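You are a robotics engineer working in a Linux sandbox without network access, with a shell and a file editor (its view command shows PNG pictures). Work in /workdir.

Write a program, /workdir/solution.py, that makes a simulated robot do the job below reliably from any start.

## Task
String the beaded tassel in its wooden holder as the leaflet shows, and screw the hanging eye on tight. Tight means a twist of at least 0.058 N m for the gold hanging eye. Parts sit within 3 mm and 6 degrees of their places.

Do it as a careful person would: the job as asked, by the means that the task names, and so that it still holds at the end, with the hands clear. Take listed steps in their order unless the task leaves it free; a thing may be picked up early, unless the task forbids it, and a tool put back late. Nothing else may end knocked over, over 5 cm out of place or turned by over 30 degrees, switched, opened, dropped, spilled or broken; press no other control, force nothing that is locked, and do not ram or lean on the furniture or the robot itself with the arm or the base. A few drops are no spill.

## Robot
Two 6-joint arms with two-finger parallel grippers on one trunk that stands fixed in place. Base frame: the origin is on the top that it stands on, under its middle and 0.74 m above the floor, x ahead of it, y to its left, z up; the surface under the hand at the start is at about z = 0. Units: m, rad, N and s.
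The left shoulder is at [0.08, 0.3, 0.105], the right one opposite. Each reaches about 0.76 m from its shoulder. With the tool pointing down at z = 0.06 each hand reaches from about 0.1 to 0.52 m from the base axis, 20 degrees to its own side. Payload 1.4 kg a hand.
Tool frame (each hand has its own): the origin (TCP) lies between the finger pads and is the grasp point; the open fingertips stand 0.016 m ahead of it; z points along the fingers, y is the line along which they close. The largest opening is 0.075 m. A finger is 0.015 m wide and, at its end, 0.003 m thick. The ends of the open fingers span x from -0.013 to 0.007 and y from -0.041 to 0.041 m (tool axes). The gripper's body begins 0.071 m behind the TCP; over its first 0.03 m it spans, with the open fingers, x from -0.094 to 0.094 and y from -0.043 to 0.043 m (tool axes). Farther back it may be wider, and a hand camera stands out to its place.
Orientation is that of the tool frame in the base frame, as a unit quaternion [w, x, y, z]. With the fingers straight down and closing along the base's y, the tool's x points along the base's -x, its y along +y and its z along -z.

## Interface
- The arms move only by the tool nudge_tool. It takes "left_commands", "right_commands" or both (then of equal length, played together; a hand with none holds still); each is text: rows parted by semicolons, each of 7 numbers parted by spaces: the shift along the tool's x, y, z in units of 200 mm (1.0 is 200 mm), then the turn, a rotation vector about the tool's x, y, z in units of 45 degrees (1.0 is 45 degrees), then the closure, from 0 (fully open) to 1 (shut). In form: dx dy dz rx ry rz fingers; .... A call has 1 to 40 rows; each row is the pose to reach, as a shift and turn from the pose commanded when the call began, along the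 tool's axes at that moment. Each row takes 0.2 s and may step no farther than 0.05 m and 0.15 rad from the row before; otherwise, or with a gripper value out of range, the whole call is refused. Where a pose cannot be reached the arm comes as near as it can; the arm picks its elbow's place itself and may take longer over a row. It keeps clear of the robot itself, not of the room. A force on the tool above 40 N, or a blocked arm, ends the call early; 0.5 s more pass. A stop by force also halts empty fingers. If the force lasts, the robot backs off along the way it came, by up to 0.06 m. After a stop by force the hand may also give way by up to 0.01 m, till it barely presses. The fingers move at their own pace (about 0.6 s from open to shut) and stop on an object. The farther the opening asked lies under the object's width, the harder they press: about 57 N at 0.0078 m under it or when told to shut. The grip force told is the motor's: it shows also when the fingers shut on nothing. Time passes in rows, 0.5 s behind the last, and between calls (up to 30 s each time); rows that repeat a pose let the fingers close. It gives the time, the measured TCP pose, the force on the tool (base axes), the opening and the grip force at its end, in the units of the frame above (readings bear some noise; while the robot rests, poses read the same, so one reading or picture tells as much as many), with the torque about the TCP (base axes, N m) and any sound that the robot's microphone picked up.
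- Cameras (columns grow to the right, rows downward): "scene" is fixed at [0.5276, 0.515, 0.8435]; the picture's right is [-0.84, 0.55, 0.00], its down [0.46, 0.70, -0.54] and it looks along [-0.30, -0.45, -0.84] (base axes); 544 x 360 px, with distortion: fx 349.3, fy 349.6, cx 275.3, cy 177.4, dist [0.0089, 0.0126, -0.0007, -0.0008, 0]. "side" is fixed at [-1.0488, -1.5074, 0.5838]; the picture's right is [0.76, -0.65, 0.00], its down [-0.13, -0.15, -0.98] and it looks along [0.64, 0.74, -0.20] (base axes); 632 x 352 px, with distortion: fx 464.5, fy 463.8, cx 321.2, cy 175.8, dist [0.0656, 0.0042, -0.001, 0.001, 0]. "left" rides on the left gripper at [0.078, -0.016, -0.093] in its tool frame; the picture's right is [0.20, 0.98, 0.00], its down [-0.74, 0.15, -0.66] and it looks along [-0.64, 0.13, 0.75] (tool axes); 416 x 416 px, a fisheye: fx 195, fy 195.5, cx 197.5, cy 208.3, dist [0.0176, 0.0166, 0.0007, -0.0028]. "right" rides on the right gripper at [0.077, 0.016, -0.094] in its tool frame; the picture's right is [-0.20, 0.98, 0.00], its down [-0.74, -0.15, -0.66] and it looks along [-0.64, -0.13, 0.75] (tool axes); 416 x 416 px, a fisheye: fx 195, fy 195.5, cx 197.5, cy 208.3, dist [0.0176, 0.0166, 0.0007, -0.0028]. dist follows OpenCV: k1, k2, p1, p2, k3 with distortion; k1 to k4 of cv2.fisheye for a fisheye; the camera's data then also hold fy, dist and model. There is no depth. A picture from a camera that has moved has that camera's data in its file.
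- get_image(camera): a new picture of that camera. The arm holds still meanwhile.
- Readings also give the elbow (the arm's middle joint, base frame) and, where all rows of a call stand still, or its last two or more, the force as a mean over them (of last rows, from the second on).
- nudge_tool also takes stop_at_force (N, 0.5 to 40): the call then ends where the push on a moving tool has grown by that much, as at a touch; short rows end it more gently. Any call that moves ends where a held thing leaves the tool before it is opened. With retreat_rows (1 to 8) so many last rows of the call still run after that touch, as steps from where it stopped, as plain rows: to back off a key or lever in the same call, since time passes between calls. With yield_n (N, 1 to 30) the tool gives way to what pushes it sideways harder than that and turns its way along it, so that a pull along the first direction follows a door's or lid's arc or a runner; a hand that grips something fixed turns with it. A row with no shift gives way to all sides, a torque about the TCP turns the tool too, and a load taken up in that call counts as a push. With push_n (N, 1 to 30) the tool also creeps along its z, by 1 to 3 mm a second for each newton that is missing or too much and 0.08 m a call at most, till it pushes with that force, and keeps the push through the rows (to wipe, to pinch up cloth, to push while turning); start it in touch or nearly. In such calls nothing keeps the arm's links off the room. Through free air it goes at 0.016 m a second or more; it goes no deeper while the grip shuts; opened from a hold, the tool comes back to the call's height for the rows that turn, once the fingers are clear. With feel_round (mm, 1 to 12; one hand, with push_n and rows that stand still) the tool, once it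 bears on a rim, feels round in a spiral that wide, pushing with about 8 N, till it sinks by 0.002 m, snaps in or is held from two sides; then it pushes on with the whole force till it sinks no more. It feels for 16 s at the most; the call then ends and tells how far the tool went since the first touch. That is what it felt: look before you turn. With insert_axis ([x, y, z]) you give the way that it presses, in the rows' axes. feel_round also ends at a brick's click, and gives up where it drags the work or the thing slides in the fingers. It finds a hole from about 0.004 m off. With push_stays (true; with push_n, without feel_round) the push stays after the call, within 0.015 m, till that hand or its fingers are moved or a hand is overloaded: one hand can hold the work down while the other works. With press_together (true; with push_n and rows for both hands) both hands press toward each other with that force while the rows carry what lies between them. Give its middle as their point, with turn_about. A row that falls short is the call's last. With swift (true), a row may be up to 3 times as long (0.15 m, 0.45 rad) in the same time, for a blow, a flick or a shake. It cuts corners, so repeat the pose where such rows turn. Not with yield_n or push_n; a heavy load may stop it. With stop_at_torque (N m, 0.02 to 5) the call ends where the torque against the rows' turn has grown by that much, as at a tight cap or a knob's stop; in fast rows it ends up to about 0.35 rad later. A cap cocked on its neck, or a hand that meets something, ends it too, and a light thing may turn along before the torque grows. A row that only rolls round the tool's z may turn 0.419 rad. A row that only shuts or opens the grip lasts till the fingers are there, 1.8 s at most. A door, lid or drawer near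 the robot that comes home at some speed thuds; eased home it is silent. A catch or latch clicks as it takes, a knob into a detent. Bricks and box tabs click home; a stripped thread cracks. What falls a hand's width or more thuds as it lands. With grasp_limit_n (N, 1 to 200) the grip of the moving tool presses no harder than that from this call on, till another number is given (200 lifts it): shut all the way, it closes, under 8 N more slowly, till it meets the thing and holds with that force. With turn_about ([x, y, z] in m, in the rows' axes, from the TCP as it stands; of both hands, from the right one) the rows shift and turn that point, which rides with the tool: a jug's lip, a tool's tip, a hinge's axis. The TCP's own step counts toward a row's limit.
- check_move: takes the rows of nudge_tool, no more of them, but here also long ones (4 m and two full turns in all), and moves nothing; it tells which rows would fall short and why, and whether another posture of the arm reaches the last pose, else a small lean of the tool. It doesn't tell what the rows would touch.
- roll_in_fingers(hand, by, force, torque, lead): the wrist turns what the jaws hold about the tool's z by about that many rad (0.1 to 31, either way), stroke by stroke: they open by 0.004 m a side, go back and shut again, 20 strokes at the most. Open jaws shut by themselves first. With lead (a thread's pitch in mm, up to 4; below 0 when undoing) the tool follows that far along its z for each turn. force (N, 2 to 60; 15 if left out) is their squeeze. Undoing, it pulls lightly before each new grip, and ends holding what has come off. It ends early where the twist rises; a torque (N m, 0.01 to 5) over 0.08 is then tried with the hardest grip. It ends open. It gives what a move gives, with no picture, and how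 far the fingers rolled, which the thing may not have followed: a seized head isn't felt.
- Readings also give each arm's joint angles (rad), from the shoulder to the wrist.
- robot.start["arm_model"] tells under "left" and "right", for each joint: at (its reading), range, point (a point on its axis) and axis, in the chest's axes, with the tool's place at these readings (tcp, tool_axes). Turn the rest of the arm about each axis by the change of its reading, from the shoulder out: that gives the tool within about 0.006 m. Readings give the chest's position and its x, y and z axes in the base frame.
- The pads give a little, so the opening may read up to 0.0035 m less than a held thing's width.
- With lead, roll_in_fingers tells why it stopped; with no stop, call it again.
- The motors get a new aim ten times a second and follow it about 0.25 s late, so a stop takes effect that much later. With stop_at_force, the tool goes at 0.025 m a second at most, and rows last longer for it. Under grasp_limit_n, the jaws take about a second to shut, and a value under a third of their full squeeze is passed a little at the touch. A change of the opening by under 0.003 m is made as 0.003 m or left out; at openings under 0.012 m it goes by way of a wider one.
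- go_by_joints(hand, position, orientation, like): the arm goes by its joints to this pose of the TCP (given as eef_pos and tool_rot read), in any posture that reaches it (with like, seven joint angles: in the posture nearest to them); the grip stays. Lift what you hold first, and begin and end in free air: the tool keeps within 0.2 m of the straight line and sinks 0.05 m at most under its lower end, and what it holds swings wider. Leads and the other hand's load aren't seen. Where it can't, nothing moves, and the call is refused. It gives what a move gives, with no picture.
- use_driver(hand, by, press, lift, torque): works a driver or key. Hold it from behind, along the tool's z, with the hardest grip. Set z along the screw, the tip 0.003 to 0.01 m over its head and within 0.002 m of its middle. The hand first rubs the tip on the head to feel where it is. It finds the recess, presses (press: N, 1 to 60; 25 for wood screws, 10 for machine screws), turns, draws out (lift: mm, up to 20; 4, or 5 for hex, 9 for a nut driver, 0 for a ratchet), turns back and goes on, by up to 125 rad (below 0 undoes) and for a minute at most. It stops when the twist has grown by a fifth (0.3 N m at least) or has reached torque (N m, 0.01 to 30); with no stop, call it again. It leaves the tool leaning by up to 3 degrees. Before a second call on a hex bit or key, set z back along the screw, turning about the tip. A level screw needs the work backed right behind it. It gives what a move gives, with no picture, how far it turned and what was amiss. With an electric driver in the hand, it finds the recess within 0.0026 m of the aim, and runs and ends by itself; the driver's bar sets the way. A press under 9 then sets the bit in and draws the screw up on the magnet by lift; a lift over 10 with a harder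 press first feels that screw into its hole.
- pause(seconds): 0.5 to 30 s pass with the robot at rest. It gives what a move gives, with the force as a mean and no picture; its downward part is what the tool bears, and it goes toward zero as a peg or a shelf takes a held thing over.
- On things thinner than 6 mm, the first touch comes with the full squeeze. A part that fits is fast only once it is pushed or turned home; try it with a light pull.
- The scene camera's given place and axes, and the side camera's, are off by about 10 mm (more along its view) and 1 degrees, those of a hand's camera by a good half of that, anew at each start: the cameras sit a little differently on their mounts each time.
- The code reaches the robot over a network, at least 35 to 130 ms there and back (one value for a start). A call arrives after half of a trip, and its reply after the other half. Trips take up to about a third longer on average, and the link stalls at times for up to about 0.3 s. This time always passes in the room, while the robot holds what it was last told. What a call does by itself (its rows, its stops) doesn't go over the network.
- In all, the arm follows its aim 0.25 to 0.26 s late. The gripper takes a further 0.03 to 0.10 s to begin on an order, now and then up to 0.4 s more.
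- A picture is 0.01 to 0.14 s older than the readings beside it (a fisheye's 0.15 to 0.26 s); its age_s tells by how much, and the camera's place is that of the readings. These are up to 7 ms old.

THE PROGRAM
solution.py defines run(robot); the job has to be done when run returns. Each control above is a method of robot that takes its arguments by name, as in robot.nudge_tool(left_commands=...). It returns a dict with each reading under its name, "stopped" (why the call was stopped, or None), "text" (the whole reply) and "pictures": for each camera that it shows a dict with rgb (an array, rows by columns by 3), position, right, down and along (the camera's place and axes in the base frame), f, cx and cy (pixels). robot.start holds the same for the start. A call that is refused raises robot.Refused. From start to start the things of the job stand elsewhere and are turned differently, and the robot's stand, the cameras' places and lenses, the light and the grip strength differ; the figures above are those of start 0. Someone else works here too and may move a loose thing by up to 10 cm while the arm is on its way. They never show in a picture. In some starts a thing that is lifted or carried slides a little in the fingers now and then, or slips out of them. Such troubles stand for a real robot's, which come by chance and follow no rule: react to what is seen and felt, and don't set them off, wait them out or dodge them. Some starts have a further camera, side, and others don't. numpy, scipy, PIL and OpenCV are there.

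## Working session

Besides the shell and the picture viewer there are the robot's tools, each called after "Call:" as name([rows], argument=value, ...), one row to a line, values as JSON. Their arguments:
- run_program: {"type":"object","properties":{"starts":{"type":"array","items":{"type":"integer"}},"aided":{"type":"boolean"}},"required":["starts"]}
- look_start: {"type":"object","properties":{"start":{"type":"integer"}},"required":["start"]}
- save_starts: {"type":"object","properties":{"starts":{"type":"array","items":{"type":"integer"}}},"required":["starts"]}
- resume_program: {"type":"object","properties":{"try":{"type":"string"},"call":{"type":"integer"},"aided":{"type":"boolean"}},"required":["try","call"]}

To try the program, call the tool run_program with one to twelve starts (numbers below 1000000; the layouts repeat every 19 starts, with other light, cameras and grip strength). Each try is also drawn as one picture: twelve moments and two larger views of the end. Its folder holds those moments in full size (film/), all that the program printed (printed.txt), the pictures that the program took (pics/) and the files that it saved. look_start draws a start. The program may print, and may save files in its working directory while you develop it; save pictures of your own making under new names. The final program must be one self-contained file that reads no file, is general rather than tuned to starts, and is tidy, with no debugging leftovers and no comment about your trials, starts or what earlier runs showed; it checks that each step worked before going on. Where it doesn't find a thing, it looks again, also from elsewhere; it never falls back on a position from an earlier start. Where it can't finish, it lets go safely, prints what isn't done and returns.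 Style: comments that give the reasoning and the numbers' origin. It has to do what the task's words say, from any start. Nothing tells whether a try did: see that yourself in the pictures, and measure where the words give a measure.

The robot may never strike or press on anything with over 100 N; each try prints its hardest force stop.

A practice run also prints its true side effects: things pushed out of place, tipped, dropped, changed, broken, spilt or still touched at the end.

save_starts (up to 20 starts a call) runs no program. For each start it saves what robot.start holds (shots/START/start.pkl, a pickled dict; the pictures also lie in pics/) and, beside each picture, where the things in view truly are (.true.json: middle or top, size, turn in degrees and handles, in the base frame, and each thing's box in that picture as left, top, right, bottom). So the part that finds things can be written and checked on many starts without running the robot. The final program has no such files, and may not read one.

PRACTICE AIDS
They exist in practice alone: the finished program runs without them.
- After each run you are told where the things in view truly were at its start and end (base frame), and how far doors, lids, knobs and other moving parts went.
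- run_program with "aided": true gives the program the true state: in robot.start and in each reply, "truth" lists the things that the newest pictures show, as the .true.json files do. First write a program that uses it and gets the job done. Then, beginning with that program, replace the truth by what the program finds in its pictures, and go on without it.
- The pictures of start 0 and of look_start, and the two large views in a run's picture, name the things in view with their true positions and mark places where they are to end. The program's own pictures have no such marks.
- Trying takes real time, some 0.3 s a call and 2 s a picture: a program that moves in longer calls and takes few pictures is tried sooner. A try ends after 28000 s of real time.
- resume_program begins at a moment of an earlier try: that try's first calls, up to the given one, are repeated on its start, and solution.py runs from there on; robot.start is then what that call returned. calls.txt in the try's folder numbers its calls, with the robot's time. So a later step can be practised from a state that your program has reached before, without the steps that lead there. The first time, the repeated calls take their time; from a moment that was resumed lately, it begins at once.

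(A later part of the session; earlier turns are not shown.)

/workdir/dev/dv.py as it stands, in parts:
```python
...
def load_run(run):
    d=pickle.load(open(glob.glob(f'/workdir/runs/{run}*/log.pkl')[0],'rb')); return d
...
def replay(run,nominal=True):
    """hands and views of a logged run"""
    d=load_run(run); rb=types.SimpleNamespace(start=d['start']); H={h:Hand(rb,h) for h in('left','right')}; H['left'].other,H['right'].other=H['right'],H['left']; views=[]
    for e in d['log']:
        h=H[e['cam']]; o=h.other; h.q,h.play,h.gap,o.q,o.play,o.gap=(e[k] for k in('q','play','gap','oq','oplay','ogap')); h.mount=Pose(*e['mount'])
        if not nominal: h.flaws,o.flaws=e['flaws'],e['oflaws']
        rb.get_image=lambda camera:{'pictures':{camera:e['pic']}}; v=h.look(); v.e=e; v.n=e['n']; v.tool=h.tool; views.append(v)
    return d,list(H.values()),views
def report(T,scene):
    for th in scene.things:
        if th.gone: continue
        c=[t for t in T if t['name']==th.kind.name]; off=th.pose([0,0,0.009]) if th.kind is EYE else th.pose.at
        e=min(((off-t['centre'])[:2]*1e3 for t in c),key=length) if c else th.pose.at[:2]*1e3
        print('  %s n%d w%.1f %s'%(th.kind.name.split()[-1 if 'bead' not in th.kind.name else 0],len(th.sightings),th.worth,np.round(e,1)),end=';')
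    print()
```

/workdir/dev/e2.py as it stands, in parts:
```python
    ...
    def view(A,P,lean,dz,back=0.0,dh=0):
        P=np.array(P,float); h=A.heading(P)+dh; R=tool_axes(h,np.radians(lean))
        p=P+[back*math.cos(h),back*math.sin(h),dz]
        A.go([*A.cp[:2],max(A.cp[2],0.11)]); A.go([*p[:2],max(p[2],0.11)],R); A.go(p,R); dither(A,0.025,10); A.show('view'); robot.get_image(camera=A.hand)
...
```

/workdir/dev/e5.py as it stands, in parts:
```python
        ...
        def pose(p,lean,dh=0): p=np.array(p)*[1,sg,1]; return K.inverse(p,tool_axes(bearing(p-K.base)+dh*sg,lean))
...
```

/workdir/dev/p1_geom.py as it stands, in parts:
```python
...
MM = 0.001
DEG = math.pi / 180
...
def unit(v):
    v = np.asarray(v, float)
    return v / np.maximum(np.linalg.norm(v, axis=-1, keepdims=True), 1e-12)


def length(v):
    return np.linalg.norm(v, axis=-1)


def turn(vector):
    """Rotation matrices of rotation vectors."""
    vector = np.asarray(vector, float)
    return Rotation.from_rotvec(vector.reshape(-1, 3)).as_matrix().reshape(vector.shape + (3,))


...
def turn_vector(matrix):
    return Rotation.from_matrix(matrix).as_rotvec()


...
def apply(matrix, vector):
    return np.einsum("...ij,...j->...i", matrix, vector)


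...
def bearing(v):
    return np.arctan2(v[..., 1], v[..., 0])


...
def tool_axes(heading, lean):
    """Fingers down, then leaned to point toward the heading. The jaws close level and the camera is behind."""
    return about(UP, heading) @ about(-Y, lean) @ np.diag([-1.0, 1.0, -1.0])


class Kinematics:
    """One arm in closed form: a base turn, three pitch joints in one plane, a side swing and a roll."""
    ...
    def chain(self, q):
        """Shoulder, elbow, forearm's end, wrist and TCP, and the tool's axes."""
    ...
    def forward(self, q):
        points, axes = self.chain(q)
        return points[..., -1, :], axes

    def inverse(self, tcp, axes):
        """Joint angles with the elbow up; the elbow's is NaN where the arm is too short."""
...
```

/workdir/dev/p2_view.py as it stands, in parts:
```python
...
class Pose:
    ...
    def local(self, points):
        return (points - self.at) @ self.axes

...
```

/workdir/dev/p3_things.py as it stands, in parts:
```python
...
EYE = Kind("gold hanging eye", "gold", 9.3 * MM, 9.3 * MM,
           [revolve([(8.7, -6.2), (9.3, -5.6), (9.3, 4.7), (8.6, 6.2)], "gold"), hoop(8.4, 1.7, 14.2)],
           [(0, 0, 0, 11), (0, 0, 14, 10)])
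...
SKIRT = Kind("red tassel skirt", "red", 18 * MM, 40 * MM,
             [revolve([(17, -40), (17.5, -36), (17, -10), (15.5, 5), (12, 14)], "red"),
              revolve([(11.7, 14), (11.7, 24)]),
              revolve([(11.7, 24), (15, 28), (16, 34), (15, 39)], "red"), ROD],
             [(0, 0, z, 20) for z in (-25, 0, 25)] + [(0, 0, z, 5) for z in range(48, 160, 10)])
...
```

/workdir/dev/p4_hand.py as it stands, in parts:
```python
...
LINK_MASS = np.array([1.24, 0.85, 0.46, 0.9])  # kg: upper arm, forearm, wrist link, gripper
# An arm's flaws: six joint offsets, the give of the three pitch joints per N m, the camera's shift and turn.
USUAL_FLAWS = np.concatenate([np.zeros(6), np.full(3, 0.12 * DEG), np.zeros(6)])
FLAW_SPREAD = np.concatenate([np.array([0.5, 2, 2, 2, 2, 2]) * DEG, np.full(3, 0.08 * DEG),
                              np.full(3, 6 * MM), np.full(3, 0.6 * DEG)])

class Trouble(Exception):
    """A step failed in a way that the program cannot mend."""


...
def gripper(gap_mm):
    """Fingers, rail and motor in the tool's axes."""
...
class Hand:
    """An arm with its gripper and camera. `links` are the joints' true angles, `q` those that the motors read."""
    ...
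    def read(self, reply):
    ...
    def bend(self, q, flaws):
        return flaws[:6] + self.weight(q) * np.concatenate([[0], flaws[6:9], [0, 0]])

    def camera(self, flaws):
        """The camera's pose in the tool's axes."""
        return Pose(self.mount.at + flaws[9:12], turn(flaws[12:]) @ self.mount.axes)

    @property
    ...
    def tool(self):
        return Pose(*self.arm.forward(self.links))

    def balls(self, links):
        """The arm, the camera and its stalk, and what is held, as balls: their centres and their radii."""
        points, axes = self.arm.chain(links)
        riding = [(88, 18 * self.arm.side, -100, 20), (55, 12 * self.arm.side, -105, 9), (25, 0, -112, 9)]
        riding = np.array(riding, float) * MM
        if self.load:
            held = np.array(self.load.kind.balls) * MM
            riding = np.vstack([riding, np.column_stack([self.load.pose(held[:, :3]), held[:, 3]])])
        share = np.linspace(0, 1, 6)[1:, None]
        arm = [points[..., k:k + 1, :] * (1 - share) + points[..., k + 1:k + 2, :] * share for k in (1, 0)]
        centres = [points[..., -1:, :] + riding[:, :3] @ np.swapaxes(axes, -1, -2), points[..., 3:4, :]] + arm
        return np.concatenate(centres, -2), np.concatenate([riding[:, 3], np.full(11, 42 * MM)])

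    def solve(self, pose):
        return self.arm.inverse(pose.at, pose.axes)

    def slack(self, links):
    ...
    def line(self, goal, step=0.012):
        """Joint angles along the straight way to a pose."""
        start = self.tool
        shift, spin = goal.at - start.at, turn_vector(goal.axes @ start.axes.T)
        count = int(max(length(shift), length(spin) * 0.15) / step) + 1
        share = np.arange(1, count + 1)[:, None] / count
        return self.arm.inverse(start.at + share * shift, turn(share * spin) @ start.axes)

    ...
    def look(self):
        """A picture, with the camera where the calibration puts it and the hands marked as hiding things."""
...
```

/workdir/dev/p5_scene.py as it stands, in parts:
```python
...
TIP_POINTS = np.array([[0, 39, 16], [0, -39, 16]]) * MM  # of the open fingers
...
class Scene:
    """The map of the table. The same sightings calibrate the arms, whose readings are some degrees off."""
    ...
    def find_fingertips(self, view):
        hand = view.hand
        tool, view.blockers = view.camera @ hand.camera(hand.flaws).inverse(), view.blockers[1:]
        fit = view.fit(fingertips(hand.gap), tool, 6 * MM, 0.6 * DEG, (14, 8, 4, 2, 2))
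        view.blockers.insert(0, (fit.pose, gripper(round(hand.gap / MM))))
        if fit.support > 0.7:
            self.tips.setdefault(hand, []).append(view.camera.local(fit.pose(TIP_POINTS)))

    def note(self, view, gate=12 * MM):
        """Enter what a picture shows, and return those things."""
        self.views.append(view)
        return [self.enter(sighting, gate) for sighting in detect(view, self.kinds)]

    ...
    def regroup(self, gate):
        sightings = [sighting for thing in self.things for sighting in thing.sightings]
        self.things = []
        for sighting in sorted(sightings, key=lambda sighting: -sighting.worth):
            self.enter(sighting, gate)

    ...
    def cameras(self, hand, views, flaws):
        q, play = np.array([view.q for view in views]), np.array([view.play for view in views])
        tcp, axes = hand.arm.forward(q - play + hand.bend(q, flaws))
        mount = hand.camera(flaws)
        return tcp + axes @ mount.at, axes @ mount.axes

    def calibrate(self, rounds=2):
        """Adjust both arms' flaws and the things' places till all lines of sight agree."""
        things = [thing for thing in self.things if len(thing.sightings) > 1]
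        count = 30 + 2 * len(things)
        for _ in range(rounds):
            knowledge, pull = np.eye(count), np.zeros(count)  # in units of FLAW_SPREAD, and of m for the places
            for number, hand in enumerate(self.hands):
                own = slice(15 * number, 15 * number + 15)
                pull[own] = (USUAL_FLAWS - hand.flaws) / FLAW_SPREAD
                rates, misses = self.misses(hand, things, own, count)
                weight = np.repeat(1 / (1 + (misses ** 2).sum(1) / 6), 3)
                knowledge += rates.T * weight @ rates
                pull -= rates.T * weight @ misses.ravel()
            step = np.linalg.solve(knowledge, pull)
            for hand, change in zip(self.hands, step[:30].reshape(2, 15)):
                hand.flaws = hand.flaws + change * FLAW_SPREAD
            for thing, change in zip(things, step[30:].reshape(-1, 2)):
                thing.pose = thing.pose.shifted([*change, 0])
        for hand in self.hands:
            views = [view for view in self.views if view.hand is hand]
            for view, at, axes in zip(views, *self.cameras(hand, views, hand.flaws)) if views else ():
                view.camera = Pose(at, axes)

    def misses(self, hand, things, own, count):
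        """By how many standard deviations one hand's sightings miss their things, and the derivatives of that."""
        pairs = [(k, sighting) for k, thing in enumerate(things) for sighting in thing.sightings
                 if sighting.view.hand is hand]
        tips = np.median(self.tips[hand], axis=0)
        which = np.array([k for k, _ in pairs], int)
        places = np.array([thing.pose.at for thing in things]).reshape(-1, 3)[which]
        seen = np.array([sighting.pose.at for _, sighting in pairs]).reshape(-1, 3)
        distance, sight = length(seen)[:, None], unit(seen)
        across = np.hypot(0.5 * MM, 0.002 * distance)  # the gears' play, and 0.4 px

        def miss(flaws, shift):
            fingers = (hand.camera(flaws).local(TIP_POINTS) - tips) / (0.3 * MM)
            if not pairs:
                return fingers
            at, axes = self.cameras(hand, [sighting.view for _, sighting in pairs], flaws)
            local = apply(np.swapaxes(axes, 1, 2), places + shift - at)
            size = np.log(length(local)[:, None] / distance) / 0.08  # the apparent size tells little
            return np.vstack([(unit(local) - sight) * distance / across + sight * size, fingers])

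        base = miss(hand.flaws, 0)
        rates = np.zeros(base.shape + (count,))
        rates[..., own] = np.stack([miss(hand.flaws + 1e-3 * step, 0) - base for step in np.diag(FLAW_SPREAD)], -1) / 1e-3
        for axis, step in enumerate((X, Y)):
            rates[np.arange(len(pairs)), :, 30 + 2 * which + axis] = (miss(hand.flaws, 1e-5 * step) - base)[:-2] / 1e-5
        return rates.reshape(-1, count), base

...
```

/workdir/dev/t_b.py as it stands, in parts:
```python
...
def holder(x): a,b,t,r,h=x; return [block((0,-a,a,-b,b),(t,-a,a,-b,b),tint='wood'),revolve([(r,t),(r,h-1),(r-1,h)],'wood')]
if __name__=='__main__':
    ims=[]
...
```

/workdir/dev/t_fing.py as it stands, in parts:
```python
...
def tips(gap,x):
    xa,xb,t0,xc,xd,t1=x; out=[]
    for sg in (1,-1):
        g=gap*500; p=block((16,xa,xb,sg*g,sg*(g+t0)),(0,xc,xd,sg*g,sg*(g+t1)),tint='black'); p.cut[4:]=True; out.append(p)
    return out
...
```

View /workdir/v/a.png

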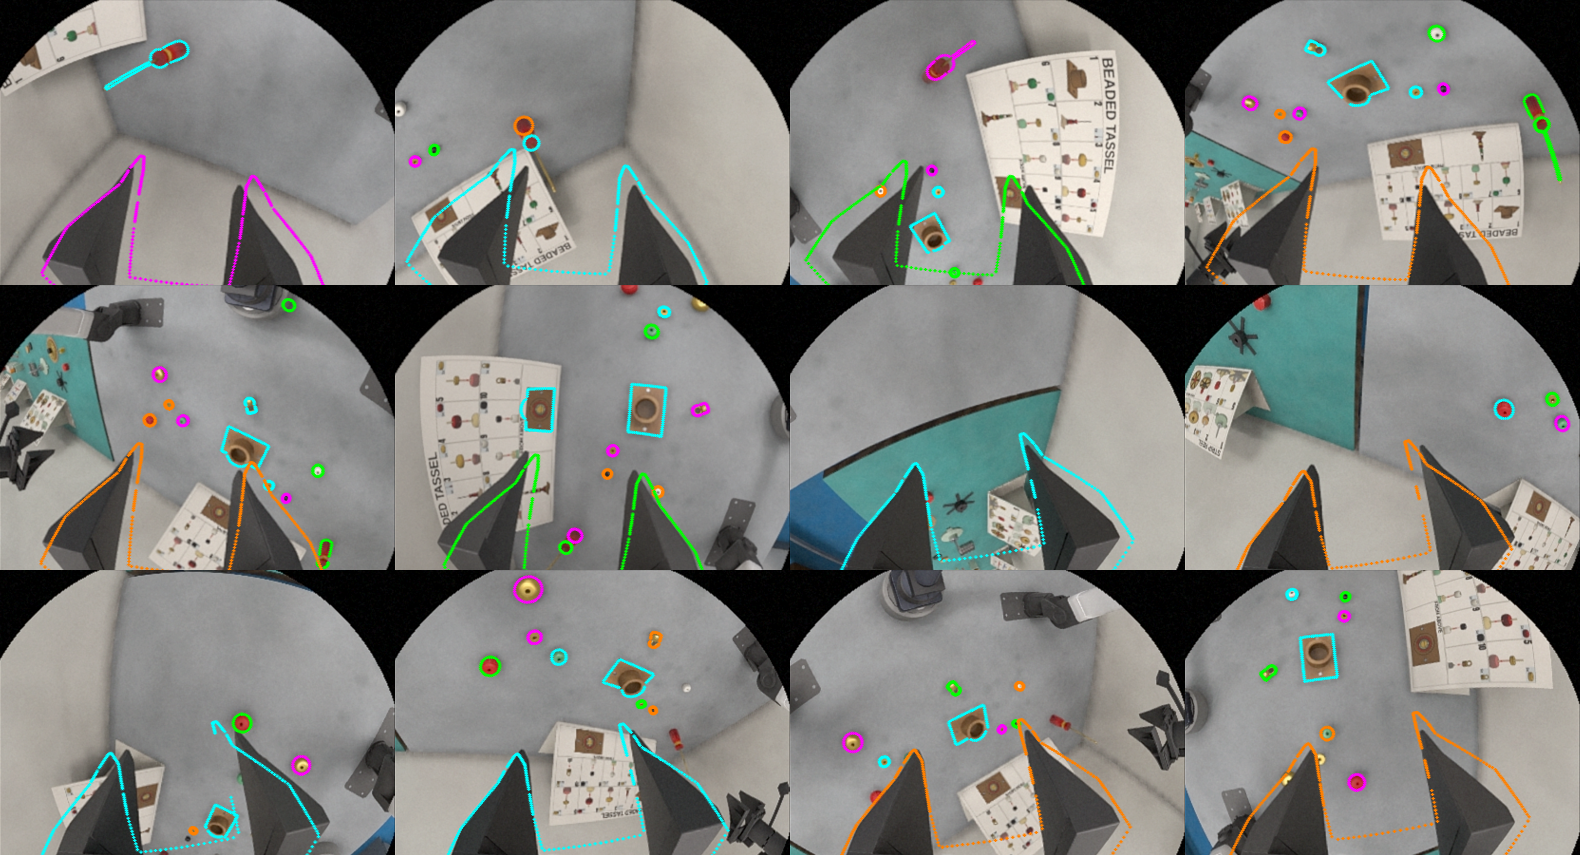

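```bash
cd /workdir/dev; cat > t_c.py <<'E'
from shapefit import *
def build(runs,nmax=None):
    hands=None; V=[]
    for run in runs:
        d=load_run(run)
        if 'q' in d['log'][0]: d,hs,views=replay(run)
        else:
            rb=types.SimpleNamespace(start=d['start']); H={h:Hand(rb,h) for h in('left','right')}; H['left'].other,H['right'].other=H['right'],H['left']; hs=list(H.values()); views=[]
            for e in d['log']:
                h=H[e['cam'] if 'cam' in e else e['hand']]; r=e['read'] if 'read' in e else e['all']; h.read(r); h.other.read(r); rb.get_image=lambda camera:{'pictures':{camera:e['pic']}}; views.append(h.look()); views[-1].e=e
        if hands is None: hands=hs
        for v in views: v.hand=hands[v.hand.name=='right']
        V+=views
    return d,hands,V[:nmax]
def scene(d,hands,V,first=12):
    S=Scene(hands)
    for v in V[:first]: S.find_fingertips(v); S.note(v,40*MM)
    for g in (25,12): S.calibrate(4); S.regroup(g*MM)
    S.calibrate()
    for v in V[first:]:
        at,ax=S.cameras(v.hand,[v],v.hand.flaws); v.camera=Pose(at[0],ax[0]); v.blockers=[(v.camera@v.hand.camera(v.hand.flaws).inverse(),gripper(75))]; S.note(v); S.calibrate(1)
    return S
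def anchored(S,T,extra=False):
    things=[]
    for th in S.things:
        c=[np.array(t['centre']) for t in T if t['name']==th.kind.name and length(np.array(t['centre'])[:2]-th.pose.at[:2])<0.015 and th.kind is not EYE]
        if c: th.pose=Pose(np.array([*c[0][:2],th.kind.height]),th.pose.axes); things.append(th)
    for h in S.hands:
        for it in range(6):
            R,m=S.misses(h,things,slice(0,15),30+2*len(things)); R=R[:,:15]; w=np.repeat(1/(1+(m**2).sum(1)/6),3)
            h.flaws=h.flaws+FLAW_SPREAD*np.linalg.solve(R.T*w@R+np.eye(15),(USUAL_FLAWS-h.flaws)/FLAW_SPREAD-R.T*w@m.ravel())
        views=[v for v in S.views if v.hand is h]
        for v,a,x in zip(views,*S.cameras(h,views,h.flaws)): v.camera=Pose(a,x)
        print('   anchored',h.name,len(m),np.percentile(length(m),[50,90]),h.flaws[:9]/DEG,h.flaws[9:12]*1e3,h.flaws[12:]/DEG)
def probe(h):
    out=[]
    for p,l in (([.3,-.15*h.arm.side,.01],25),([.32,0,.21],30)):
        p=np.array(p); q=h.arm.inverse(p,tool_axes(bearing(p-h.arm.base),l*DEG)); out.append(Pose(*h.arm.forward(q+h.bend(q,h.flaws))))
    return out
if __name__=='__main__':
  res={}
  for runs in (['010_start0','009_start0'],['010_start10','005_start10']):
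    d,hands,V=build(runs); T=d['start']['truth']; V=[v for v in V if v.e.get('tag')!='grip']
    S=scene(d,hands,V[:12]); P0=[probe(h) for h in hands]
    d,hands,V=build(runs); V=[v for v in V if v.e.get('tag')!='grip']; S=scene(d,hands,V); P1=[probe(h) for h in hands]; print(runs); report(T,S)
    anchored(S,T); P2=[probe(h) for h in hands]
    for nm,P in (('survey',P0),('all',P1)):
        for a,b in zip(P,P2): print('  ',nm,[(np.round((x.at-y.at)*1e3,1),np.round(turn_vector(x.axes@y.axes.T)/DEG,1)) for x,y in zip(a,b)])
    for th in S.things:
        if th.worth>1.5:
            for s in th.sightings: res.setdefault(th.kind.name,[]).append((length(th.pose.at-s.view.camera.at),length(s.pose.at),s,th))
  for k,r in res.items():
    a=np.array([x[:2] for x in r]); print(k,[ '%.1f(%d)'%(np.median(100*(a[m,0]/a[m,1]-1)),m.sum()) for m in (a[:,0]<0.2,(a[:,0]>0.2)&(a[:,0]<0.33),a[:,0]>0.33) if m.any()])
E
time python3 t_c.py
```

```text
['010_start0', '009_start0']
  holder n20 w12.0 [317.   50.7];  cap n11 w7.3 [-4.9  2. ];  skirt n9 w4.3 [ 4.8 -4.2];  mould n15 w9.9 [-7.5 -0. ];  eye n17 w9.3 [0.1 3.4];  green n21 w10.4 [-4.  -0.3];  white n10 w3.0 [2.7 1.2];  ring n18 w9.4 [-4.2  0.8];  mould n1 w0.4 [164.  619.3];  ring n21 w9.7 [ 0.4 -0.6];  mould n1 w0.3 [134.1 679.7];  black n20 w8.3 [ 0.9 -1.7];  holder n1 w0.3 [573.   54.2];  mould n1 w0.1 [182.4 665. ];  black n1 w0.1 [-377.3 -144.5];  mould n2 w0.1 [102.7 626.4];  mould n1 w0.2 [162.8 649.8];  mould n1 w0.5 [  6.9 -18.2];
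   anchored left 71 [2.59 4.54] [ 1.43 -1.37 -0.31 -1.32  2.68  0.98  0.17  0.13  0.05] [-2.36  1.39  3.3 ] [ 0.09 -0.24  0.48]
   anchored right 58 [2.55 4.93] [-0.74  0.97 -1.21  1.83 -0.91  3.59 -0.03  0.07  0.1 ] [-8.41  0.91  2.72] [-0.32  0.23  0.94]
   survey [(array([ 3.1, -3. , -1.2]), array([ 0.4,  0.5, -1.2])), (array([ 2.3, -4.3, -2.8]), array([ 0.5,  0.2, -1.2]))]
   survey [(array([-4. , -1. , -0.4]), array([ 0.4,  0.4, -1.8])), (array([-3.5, -1.8,  0.2]), array([ 0.4,  0.6, -1.8]))]
   all [(array([-0.7, -1.4, -0.4]), array([ 0.4, -0.3, -1. ])), (array([-1.6, -2.1, -0.3]), array([ 0.3, -0.4, -1. ]))]
   all [(array([-3.2, -1.5, -1.1]), array([ 0.5,  0.6, -1.5])), (array([-1.4, -1.8, -2.2]), array([ 0.2,  1. , -1.4]))]Traceback (most recent call last):
  File "/workdir/dev/t_c.py", line 43, in <module>
    d,hands,V=build(runs); T=d['start']['truth']; V=[v for v in V if v.e.get('tag')!='grip']
              ~~~~~^^^^^^
  File "/workdir/dev/t_c.py", line 6, in build
    if 'q' in d['log'][0]: d,hs,views=replay(run)
                                      ~~~~~~^^^^^
  File "/workdir/dev/dv.py", line 32, in replay
    h=H[e['cam']]; o=h.other; h.q,h.play,h.gap,o.q,o.play,o.gap=(e[k] for k in('q','play','gap','oq','oplay','ogap')); h.mount=Pose(*e['mount'])
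        ~^^^^^^^
KeyError: 'cam'

real	0m11.663s
user	0m11.357s
sys	0m0.327s
```

```bash
cd /workdir/dev; cat > t_a.py <<'E'
from dv import *
for run in ['010_start0','009_start0','010_start10','010_start12']:
    d=load_run(run); st=d['start']
    for h in('left','right'):
        K=Kinematics(st['arm_model'][h],np.array(st['chest position'])); E=[]
        for e in d['log']:
            if e['cam']!=h: continue
            r=e['read']; w,*xyz=r[h+'_tool_rot']; q=K.inverse(np.array(r[h+'_eef_pos']),Rotation.from_quat([*xyz,w]).as_matrix()); E.append(q-np.array(r[h+'_joint angles'])[K.JOINTS])
        print(run,h,K.hand*1e3,K.base*1e3,np.array([K.offset,K.upper,K.fore,K.link,K.crank])*1e3,'\n   ',np.mean(E,0)*1e3,np.std(E,0)*1e3)
print(st['chest position'],st['chest axes']); print(json.dumps(st['arm_model']['left'],default=lambda a:np.round(a,5).tolist()))
print(r['left_eef_pos'],r['left_tool_rot'],r['chest position'],r['chest axes'])
E
python3 t_a.py
```

```text
010_start0 left [ 43.95  -0.07 166.27] [ 60.1 299.9 104.9] [ 20.   264.08 252.18  74.05 240.2 ] 
    [-1.02  0.21 -0.02  0.59 -1.13 -0.67] [0.81 0.5  0.98 0.7  1.   0.65]
010_start0 right [ 44.04   0.03 166.26] [  60.1 -300.1  104.9] [ 20.   264.05 252.28  74.02 239.85] 
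    [ 0.95 -0.54  0.21 -0.12 -0.06  0.29] [1.1  0.67 1.09 0.77 0.9  1.08]
009_start0 left [ 43.95  -0.07 166.27] [ 60.1 299.9 104.9] [ 20.   264.08 252.18  74.05 240.2 ] 
    [-0.36 -0.4   0.17  0.72  0.13 -0.23] [0.5  0.79 1.03 1.26 1.42 1.27]
009_start0 right [ 44.04   0.03 166.26] [  60.1 -300.1  104.9] [ 20.   264.05 252.28  74.02 239.85] 
    [ 0.53  0.04 -0.81  0.97 -0.44 -0.14] [0.56 1.25 1.   1.18 1.1  0.78]
010_start10 left [ 43.98   0.   166.21] [ 59.9 300.1 104.9] [ 20.   263.99 252.24  74.04 240.18] 
    [ 0.29  0.6  -0.57 -0.21  0.28  1.14] [1.01 1.52 0.7  0.69 0.6  0.95]
010_start10 right [ 43.94   0.08 166.3 ] [  59.9 -299.9  104.9] [ 20.   263.99 252.33  74.02 240.35] 
    [-0.29  0.15 -0.18  0.41 -0.55 -0.48] [0.81 1.   0.92 0.69 0.59 1.04]
010_start12 left [ 44.     0.01 166.39] [ 60.  300.  104.9] [ 20.   264.03 252.16  73.94 239.98] 
    [ 0.38  0.45 -1.17  0.57  0.06  0.11] [0.48 0.88 1.03 1.29 0.75 0.72]
010_start12 right [ 44.02   0.01 166.27] [  60.  -300.   104.9] [ 20.   264.01 252.26  74.01 240.18] 
    [-0.58  0.48 -0.06 -0.16 -0.18 -0.46] [0.63 0.65 1.24 0.72 0.97 0.97]
[-0.0, -0.0, 0.1049] [[1.0, 0.0, 0.0], [0.0, 1.0, 0.0], [0.0, 0.0, 1.0]]
{"at": [0.00419, 0.4379, 0.0, 1.33797, 1.37462, 1.55718, -0.01117], "range": [[-2.58309, 3.01942], [-1.53589, 2.05949], [0.0, 0.0], [0.03491, 3.05433], [-1.53589, 1.53589], [0.03491, 3.10669], [-2.05949, 2.05949]], "point": [[0.06, 0.3, -0.0409], [0.08, 0.2999, 0.0], [0.08, 0.2999, 0.0], [0.192, 0.2994, 0.2391], [0.444, 0.2984, 0.2479], [0.4829, 0.2983, 0.1736], [0.443, 0.2979, 0.1386]], "axis": [[0.0, 0.0, -1.0], [0.0041, 1.0, 0.0], [0.0, 0.0, 0.0], [0.0041, 1.0, 0.0], [0.0041, 1.0, 0.0], [1.0, -0.0041, -0.0091], [0.0092, 0.0136, 0.9999]], "slides": [false, false, false, false, false, false, false], "tcp":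 [0.3978, 0.2968, 0.008], "tool_axes": [[-0.9998, 0.0153, 0.009], [0.0151, 0.9998, -0.0137], [-0.0092, -0.0136, -0.9999]]}
[0.3035, 0.3437, 0.3015] [0.347, -0.079, 0.934, 0.035] [-0.0, -0.0, 0.1049] [[1.0, 0.0, 0.0], [0.0, 1.0, 0.0], [0.0, 0.0, 1.0]]
```

```bash
cd /workdir/dev; sed -i "s/if 'q' in d\['log'\]\[0\]/if 'oq' in d['log'][0]/" t_c.py; cat > t_d.py <<'E'
from t_c import *
import copy
sets=[['010_start0','009_start0'],['010_start10','005_start10']]
GR={'none':[], 'base':[0,1,2],'basetilt':[3,4],'links':[5,6,7],'tooloff':[8,9,10],'toolrot':[11,12],'focal':[13],'centre':[14,15],'back':range(16,22),'gear':range(22,28),'tipz':[28]}
SC=np.r_[[3*MM]*3,[.5*DEG]*2,[2*MM]*3,[4*MM]*3,[2*DEG]*2,.01,.01,.01,[1]*6,[.02]*6,2*MM]
out={g:[] for g in GR}
for runs in sets:
    d,hands,V=build(runs); T=d['start']['truth']; V=[v for v in V if v.e.get('tag')!='grip']; S=scene(d,hands,V)
    for h in hands:
        O=[]
        for th in S.things:
            c=[np.array(t['centre']) for t in T if t['name']==th.kind.name and length(np.array(t['centre'])[:2]-th.pose.at[:2])<0.015 and th.kind not in (EYE,SKIRT)]
            if c: O+=[(s.view.q,s.view.play,s.pose.at,np.array([*c[0][:2],th.kind.height])) for s in th.sightings if s.view.hand is h]
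        q,play,seen,P=(np.array(x) for x in zip(*O)); tips=np.median(S.tips[h],0); dist=length(seen)[:,None]
        for g,idx in GR.items():
            idx=list(idx)
            def res(p,det=False):
                fl=USUAL_FLAWS+p[:15]*FLAW_SPREAD*np.r_[3,1,1,1,1.5,1.5,np.ones(9)]; x=np.zeros(29); x[idx]=p[15:]; x*=SC
                K=copy.copy(h.arm); K.upper+=x[5]; K.fore+=x[6]; K.link+=x[7]; K.hand=K.hand+x[8:11]
                tcp,ax=K.forward(q-play*(1+x[16:22])+h.bend(q,fl)+x[22:28]*(q-q.mean(0))); Rb=turn([x[3],x[4],0]); tcp=(tcp-K.base)@Rb.T+K.base+x[:3]; ax=Rb@ax@turn([x[11],x[12],0]); m=h.camera(fl)
                loc=apply(np.swapaxes(ax@m.axes,1,2),P-tcp-ax@m.at)
                def lens(u):
                    th=np.arccos(unit(u)[:,2:]); return unit(u[:,:2])*th
                r=(lens(loc)*(1+x[13])+x[14:16]-lens(seen))*dist/np.hypot(0.5*MM,0.002*dist)
                if det: return length(r),x[idx]/np.where(SC[idx]<0.005,1e-3,np.where(SC[idx]==2*DEG,DEG,1)),fl
                return np.r_[r.ravel(),p,(m.local(TIP_POINTS+[0,0,x[28]])-tips).ravel()/0.0003]
            s=least_squares(res,np.zeros(15+len(idx)),loss='cauchy',f_scale=2.5); r,x,fl=res(s.x,True); out[g].append('%.0f %.2f %s'%(s.cost,np.median(r),np.round(x,2 if g not in('focal','centre','basetilt','gear') else 3)))
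for g,o in out.items(): print(g,' | '.join(o))
E
time python3 t_d.py
```

```text
none 153 2.21 [] | 164 2.37 [] | 370 2.68 [] | 293 2.36 []
base 90 1.50 [-5.81 -4.57  7.84] | 71 1.34 [ 6.04 -5.53  2.87] | 230 1.78 [-7.66  2.02  3.41] | 268 2.29 [0.1  2.6  0.61]
basetilt 151 2.18 [-0.01 -0.01] | 115 1.68 [-0.01 -0.03] | 311 1.97 [0.02 0.  ] | 184 1.76 [-0.01 -0.03]
links 152 2.19 [-0.72  0.29  0.28] | 156 2.20 [ 2.73  1.58 -1.2 ] | 325 2.26 [ 0.77 -5.26  0.12] | 276 2.35 [ 3.92 -1.22  2.63]
tooloff 142 2.35 [-1.32 -2.36 -0.93] | 139 1.98 [-2.14 -3.41 -2.87] | 347 2.47 [ 2.28  0.17 -4.3 ] | 268 2.44 [ 2.06  1.99 -2.98]
toolrot 152 2.21 [ 0.4 -0.3] | 160 2.14 [1.38 0.25] | 369 2.64 [ 0.01 -1.09] | 291 2.34 [ 1.05 -0.69]
focal 148 2.24 [0.01] | 164 2.36 [-0.] | 366 2.70 [-0.01] | 293 2.37 [0.]
centre 143 2.39 [ 0.01 -0.  ] | 149 2.40 [ 0.   -0.02] | 357 2.40 [-0.    0.01] | 286 2.37 [-0.01  0.  ]
back 116 1.89 [-1.76  0.57 -0.   -0.56  0.3  -1.  ] | 159 2.00 [-0.68  0.01 -0.   -0.78 -0.45 -0.64] | 334 2.29 [-0.76 -0.63  0.   -0.87 -0.76 -1.45] | 281 2.35 [ 0.51 -3.51 -0.    0.21 -0.1  -0.31]
gear 143 2.03 [-0.    0.   -0.01 -0.01 -0.01  0.  ] | 153 2.03 [ 0.   -0.    0.01 -0.01 -0.01 -0.01] | 317 2.40 [0.01 0.02 0.   0.   0.01 0.  ] | 256 2.04 [-0.01  0.    0.   -0.   -0.02  0.  ]
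tipz 153 2.26 [-0.23] | 158 2.32 [-2.94] | 359 2.69 [-4.6] | 284 2.28 [-3.97]
real	0m27.114s
user	0m30.561s
sys	0m0.350s
```

```bash
cd /workdir/dev; python3 - <<'E'
s=open('t_d.py').read()
s=s.replace("idx=list(idx)","idx=[0,1,2,3,4]+list(idx)").replace("'base':[0,1,2],'basetilt':[3,4],","").replace("SC=np.r_[[3*MM]*3,[.5*DEG]*2,","SC=np.r_[[4.9*MM]*3,[2*DEG]*2,").replace("np.round(x,2 if","np.round(x if g=='none' else x[5:],2 if")
s=s.replace("for g,o in out.items()","            if g=='none': print(h.name,fl[:9]/DEG,fl[9:12]*1e3,fl[12:]/DEG)\nfor g,o in out.items()")
open('t_d.py','w').write(s)
E
time python3 t_d.py
```

```text
left [ 0.63 -0.39 -0.14 -1.91  2.82  0.3   0.09  0.09  0.09] [-2.62  1.47  3.19] [ 0.24 -0.19 -0.08]
right [-0.15  0.84 -0.67  1.62 -1.29  5.28  0.04  0.08  0.2 ] [-7.07  0.65  3.52] [-0.24  0.03 -0.35]
left [-0.63 -0.15 -0.21 -2.14 -2.22 -0.95  0.07  0.1   0.15] [-1.92 -3.73  3.34] [-0.07 -1.08 -0.  ]
right [ 0.16  0.82 -0.25 -0.56  1.29 -1.02  0.03  0.04  0.14] [0.63 2.22 4.96] [ 0.1  -0.68 -0.7 ]
none 77 1.38 [-7.4  -6.07  4.21  0.5  -0.3 ] | 51 1.11 [ 3.71 -4.84 -2.71 -0.2  -1.52] | 126 1.23 [-10.52   1.99  -3.71   0.11  -1.59] | 92 1.14 [-5.02  2.9  -2.86 -0.4  -2.39]
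links 76 1.38 [0.46 0.67 0.77] | 50 0.94 [-0.72  0.28 -1.2 ] | 125 1.17 [-0.01 -0.7  -0.43] | 90 1.20 [ 0.71 -0.46  0.2 ]
tooloff 74 1.33 [-1.45 -0.39 -1.31] | 49 1.00 [-0.07  0.75 -1.46] | 121 1.21 [-0.6   0.12 -2.18] | 75 1.03 [ 0.39  0.39 -3.47]
toolrot 76 1.37 [ 0.27 -0.4 ] | 51 1.10 [-0.22  0.07] | 125 1.22 [-0.03 -0.85] | 91 1.14 [ 0.01 -0.45]
focal 76 1.36 [0.] | 51 1.14 [-0.] | 126 1.25 [0.] | 88 1.17 [-0.]
centre 72 1.31 [ 0.   -0.01] | 51 1.03 [-0. -0.] | 125 1.15 [-0.  0.] | 91 1.11 [-0. -0.]
back 57 1.15 [-1.21  0.17  0.   -0.04 -0.12 -0.36] | 48 0.98 [-0.54  0.45 -0.   -0.07 -0.32 -0.38] | 112 1.14 [ 0.58 -0.89 -0.   -0.54  0.1  -0.3 ] | 86 1.02 [ 0.31 -0.42 -0.   -0.    0.23 -0.25]
gear 69 1.19 [ 0.01  0.01 -0.   -0.01 -0.01 -0.  ] | 50 1.04 [ 0.   -0.   -0.   -0.01 -0.01  0.  ] | 117 1.20 [-0.   -0.01 -0.   -0.   -0.01 -0.  ] | 72 1.03 [-0.   -0.   -0.   -0.01 -0.01  0.  ]
tipz 76 1.37 [-0.69] | 50 1.01 [-1.28] | 122 1.21 [-1.75] | 76 1.02 [-3.63]
real	0m28.892s
user	0m31.913s
sys	0m0.502s
```

```bash
cd /workdir/dev; python3 - <<'E'
s=open('p4_hand.py').read()
a=s.index("# An arm's flaws"); b=s.index("class Trouble")
s=s[:a]+'''# An arm's flaws: six joint offsets, the give of the three pitch joints per N m, the camera's shift and turn on
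# the gripper, and the shift and tilt of the arm's foot on the table.
USUAL_FLAWS = np.concatenate([np.zeros(6), np.full(3, 0.09 * DEG), np.zeros(11)])
FLAW_SPREAD = np.concatenate([np.array([0.7, 1.2, 1.2, 2, 2, 2.5]) * DEG, np.full(3, 0.05 * DEG), np.full(3, 6 * MM),
                              np.full(3, 0.6 * DEG), np.full(3, 5 * MM), np.full(2, 1.2 * DEG)])


'''+s[b:]
s=s.replace('''turn(flaws[12:]) @ self.mount.axes)
''','''turn(flaws[12:15]) @ self.mount.axes)

    def foot(self, flaws):
        """The move that takes the arm from where it is said to stand to where it stands."""
        tilt = turn([*flaws[18:], 0])
        return Pose(self.arm.base + flaws[15:18] - tilt @ self.arm.base, tilt)

    def place(self, links, flaws=None):
        """The tool's true pose, or poses, at these angles."""
        return self.foot(self.flaws if flaws is None else flaws) @ Pose(*self.arm.forward(links))
''')
s=s.replace("return Pose(*self.arm.forward(self.links))","return self.place(self.links)")
s=s.replace('''        points, axes = self.arm.chain(links)
        riding =''','''        (points, axes), foot = self.arm.chain(links), self.foot(self.flaws)
        riding =''').replace("return np.concatenate(centres, -2), np","return foot(np.concatenate(centres, -2)), np")
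s=s.replace('''        return self.arm.inverse(pose.at, pose.axes)
''','''        local = self.foot(self.flaws).inverse() @ pose
        return self.arm.inverse(local.at, local.axes)
''').replace("return self.arm.inverse(start.at + share * shift, turn(share * spin) @ start.axes)","return self.solve(Pose(start.at + share * shift, turn(share * spin) @ start.axes))")
open('p4_hand.py','w').write(s)
s=open('p5_scene.py').read()
s=s.replace('''        tcp, axes = hand.arm.forward(q - play + hand.bend(q, flaws))
        mount = hand.camera(flaws)
        return tcp + axes @ mount.at, axes @ mount.axes''','''        tool, mount = hand.place(q - play + hand.bend(q, flaws), flaws), hand.camera(flaws)
        return tool.at + tool.axes @ mount.at, tool.axes @ mount.axes''')
s=s.replace("count = 30 + 2 * len(things)","each = len(USUAL_FLAWS)\n        count = 2 * each + 2 * len(things)").replace("slice(15 * number, 15 * number + 15)","slice(each * number, each * (number + 1))").replace("step[:30].reshape(2, 15)","step[:2 * each].reshape(2, -1)").replace("step[30:]","step[2 * each:]").replace("30 + 2 * which + axis","count - 2 * (len(things) - which) + axis")
open('p5_scene.py','w').write(s)
s=open('t_c.py').read()
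s=s.replace("slice(0,15),30+2*len(things)); R=R[:,:15]","slice(0,20),40+2*len(things)); R=R[:,:20]").replace("np.eye(15)","np.eye(20)").replace("h.flaws[12:]/DEG","h.flaws[12:15]/DEG,h.flaws[15:18]*1e3,h.flaws[18:]/DEG").replace("Pose(*h.arm.forward(q+h.bend(q,h.flaws)))","h.place(q+h.bend(q,h.flaws))")
s=s.replace("['010_start10','005_start10']):","['010_start10','005_start10'],['010_start12'],['005_start29'],['005_start48']):").replace("    S=scene(d,hands,V[:12]);","    if runs[0][:3]=='005': V=V[:6]+V[26:32]\n    S=scene(d,hands,V[:12]);").replace("    d,hands,V=build(runs); V=[v for v in V if v.e.get('tag')!='grip']; S=scene","    d,hands,V=build(runs); V=[v for v in V if v.e.get('tag')!='grip']\n    if runs[0][:3]=='005': V=V[:6]+V[26:32]+V[6:26]+V[32:]\n    S=scene").replace("; report(T,S)","").replace("[(np.round((x.at-y.at)*1e3,1),np.round(turn_vector(x.axes@y.axes.T)/DEG,1)) for x,y in zip(a,b)]","*['%s %s'%(np.round((x.at-y.at)*1e3,1),np.round(turn_vector(x.axes@y.axes.T)/DEG,1)) for x,y in zip(a,b)]")
open('t_c.py','w').write(s)
E
time python3 t_c.py
```

```text
['010_start0', '009_start0']
   anchored left 71 [1.52 3.15] [ 0.71  0.16 -0.38 -1.81  2.83  0.28  0.08  0.11  0.09] [-2.64  1.53  3.15] [ 0.27 -0.19 -0.08] [-7.09 -5.11  2.91] [ 0.06 -0.63]
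   anchored right 58 [1.17 2.54] [-0.12  0.55 -0.61  1.66 -1.28  5.24  0.04  0.08  0.13] [-7.11  0.68  3.46] [-0.25  0.03 -0.32] [ 4.32 -4.71 -2.17] [-0.29 -1.22]
   survey [5.9 4.2 1.7] [-0.2 -0.4 -0.3] [1.9 5.3 1.3] [-0.3 -0.2 -0.3]
   survey [1.2 1.7 1.4] [ 0.3  0.3 -0.3] [3.  0.4 2.2] [ 0.3  0.3 -0.3]
   all [ 2.4  4.8 -0. ] [-0.  -0.4 -0.2] [0.4 4.3 0. ] [-0.1 -0.4 -0.2]
   all [ 1.9  3.4 -0.1] [ 0.1  0.3 -0.2] [ 3.1  3.  -0.1] [ 0.1  0.3 -0.2]
['010_start10', '005_start10']
   anchored left 120 [1.2  2.37] [-0.61 -0.17 -0.2  -2.12 -2.21 -0.92  0.07  0.1   0.12] [-1.9  -3.72  3.34] [-0.08 -1.08  0.01] [-10.42   1.98  -3.71] [ 0.1  -1.58]
   anchored right 101 [1.36 2.27] [ 0.14  0.71 -0.31 -0.57  1.28 -1.16  0.03  0.07  0.1 ] [0.29 2.44 4.72] [ 0.09 -0.64 -0.55] [-5.05  2.97 -1.99] [-0.48 -2.23]
   survey [ 8.2 -4.1  0.1] [-0.   0.4 -0.3] [ 7.  -3.   0.8] [-0.1  0.3 -0.3]
   survey [ 6.2 -4.1 -0.6] [ 0.4  0.1 -0.2] [ 6.3 -6.4  0.4] [ 0.4  0.2 -0.2]
   all [ 8.1 -4.1  0.1] [ 0.1  0.3 -0.4] [ 8.  -4.7 -0.5] [ 0.1  0.4 -0.4]
   all [ 5.8 -4.3 -3.1] [ 0.3  0.6 -0.3] [ 9.6 -5.3 -2.4] [ 0.2  0.5 -0.3]
['010_start12']
   anchored left 28 [1.12 3.4 ] [ 0.3  -0.54 -0.47 -1.69  2.18  2.94  0.11  0.09  0.09] [ 2.68 -1.4   1.89] [ 0.47 -0.21  0.15] [-7.01 -1.43 -1.04] [-0.07 -0.36]
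   anchored right 25 [1.28 2.48] [-0.26 -0.19 -0.27  1.44  0.56  1.99  0.07  0.08  0.09] [-2.68 -3.48  1.44] [-0.26 -0.28  0.03] [ 5.26  0.43 -0.3 ] [-0.32 -0.66]
   survey [4.6 2.4 4.6] [-0.3 -0.2 -0.2] [2.2 2.5 4.6] [-0.3 -0.2 -0.3]
   survey [ 2.7 -3.9  3.6] [ 0.3 -0.2 -0.4] [ 2.4 -4.4  3.9] [ 0.4 -0.1 -0.4]
   all [4.6 2.4 4.6] [-0.3 -0.2 -0.2] [2.2 2.5 4.6] [-0.3 -0.2 -0.3]
   all [ 2.7 -3.9  3.6] [ 0.3 -0.2 -0.4] [ 2.4 -4.4  3.9] [ 0.4 -0.1 -0.4]
['005_start29']
   anchored left 97 [1.29 2.44] [-0.75 -0.02  0.24 -2.94 -2.5  -1.31  0.06  0.12  0.13] [-7.22  0.58  3.6 ] [-0.17  0.52  0.31] [-11.21   2.51  -2.59] [-0.04 -1.87]
   anchored right 99 [1.25 2.26] [-0.02  0.3  -0.25 -0.97  0.99 -1.32  0.08  0.13  0.14] [-1.38  0.41  2.43] [-0.28  0.24 -0.33] [-5.38  2.98 -3.28] [-0.07 -2.32]
   survey [ 8.8 -5.3  0.9] [ 0.3  0.5 -0.4] [ 8.9 -6.1 -0.2] [ 0.2  0.5 -0.4]
   survey [ 6.  -4.3 -2.1] [ 0.3  0.8 -0.2] [ 9.3 -5.5 -1.6] [ 0.2  0.8 -0.2]
   all [ 9.2 -4.1  0.1] [ 0.2  0.3 -0.4] [ 8.7 -4.6 -0.4] [ 0.1  0.3 -0.4]
   all [ 7.1 -4.5 -1.1] [ 0.1  0.5 -0.4] [ 9.2 -5.2 -0.8] [ 0.1  0.4 -0.4]
['005_start48']
   anchored left 98 [1.21 2.08] [-0.8   0.4  -0.31 -2.5  -2.67 -1.02  0.06  0.11  0.13] [-11.24  -3.85   5.05] [-0.25 -0.21  0.04] [-11.54   3.18  -5.18] [-0.1  -2.35]
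   anchored right 99 [1.31 2.44] [ 0.11  0.28 -0.01 -1.07  1.12 -1.02  0.07  0.14  0.18] [-8.54 -0.69  5.76] [-0.38  0.31  0.35] [-4.95  3.08 -4.49] [ 0.1  -2.63]
   survey [ 7.2 -3.9  0. ] [ 0.5  0.6 -0.4] [ 9.7 -6.3 -1.1] [ 0.4  0.6 -0.4]
   survey [ 7.7 -2.8 -1.4] [ 0.2  0.5 -0.1] [ 8.7 -4.8 -1.1] [ 0.3  0.7 -0.1]
   all [ 8.2 -5.5 -0.5] [ 0.3  0.3 -0.6] [ 7.6 -5.9 -1.1] [ 0.3  0.4 -0.6]
   all [ 5.7 -4.4 -1.9] [ 0.1  0.7 -0.4] [ 8.9 -5.3 -1.7] [ 0.1  0.7 -0.4]
wooden holder ['0.5(28)', '-1.9(77)', '-2.3(62)']
gold bell cap ['0.1(13)', '-2.1(57)', '-4.9(79)']
red tassel skirt ['-2.5(3)', '-4.3(12)']
red cord mould ['2.4(12)', '0.1(45)', '-2.6(58)']
gold hanging eye ['-1.6(4)', '0.0(14)', '-1.2(91)']
green bead ['-0.9(20)', '-2.3(49)', '-5.8(64)']
white bead ['0.1(18)', '-2.0(21)', '-13.6(11)']
gold spacer ring ['0.4(40)', '-2.1(87)', '-6.8(89)']
black bead ['-1.7(5)', '-1.9(30)', '-2.9(56)']
real	1m0.983s
user	1m9.602s
sys	0m1.077s
```

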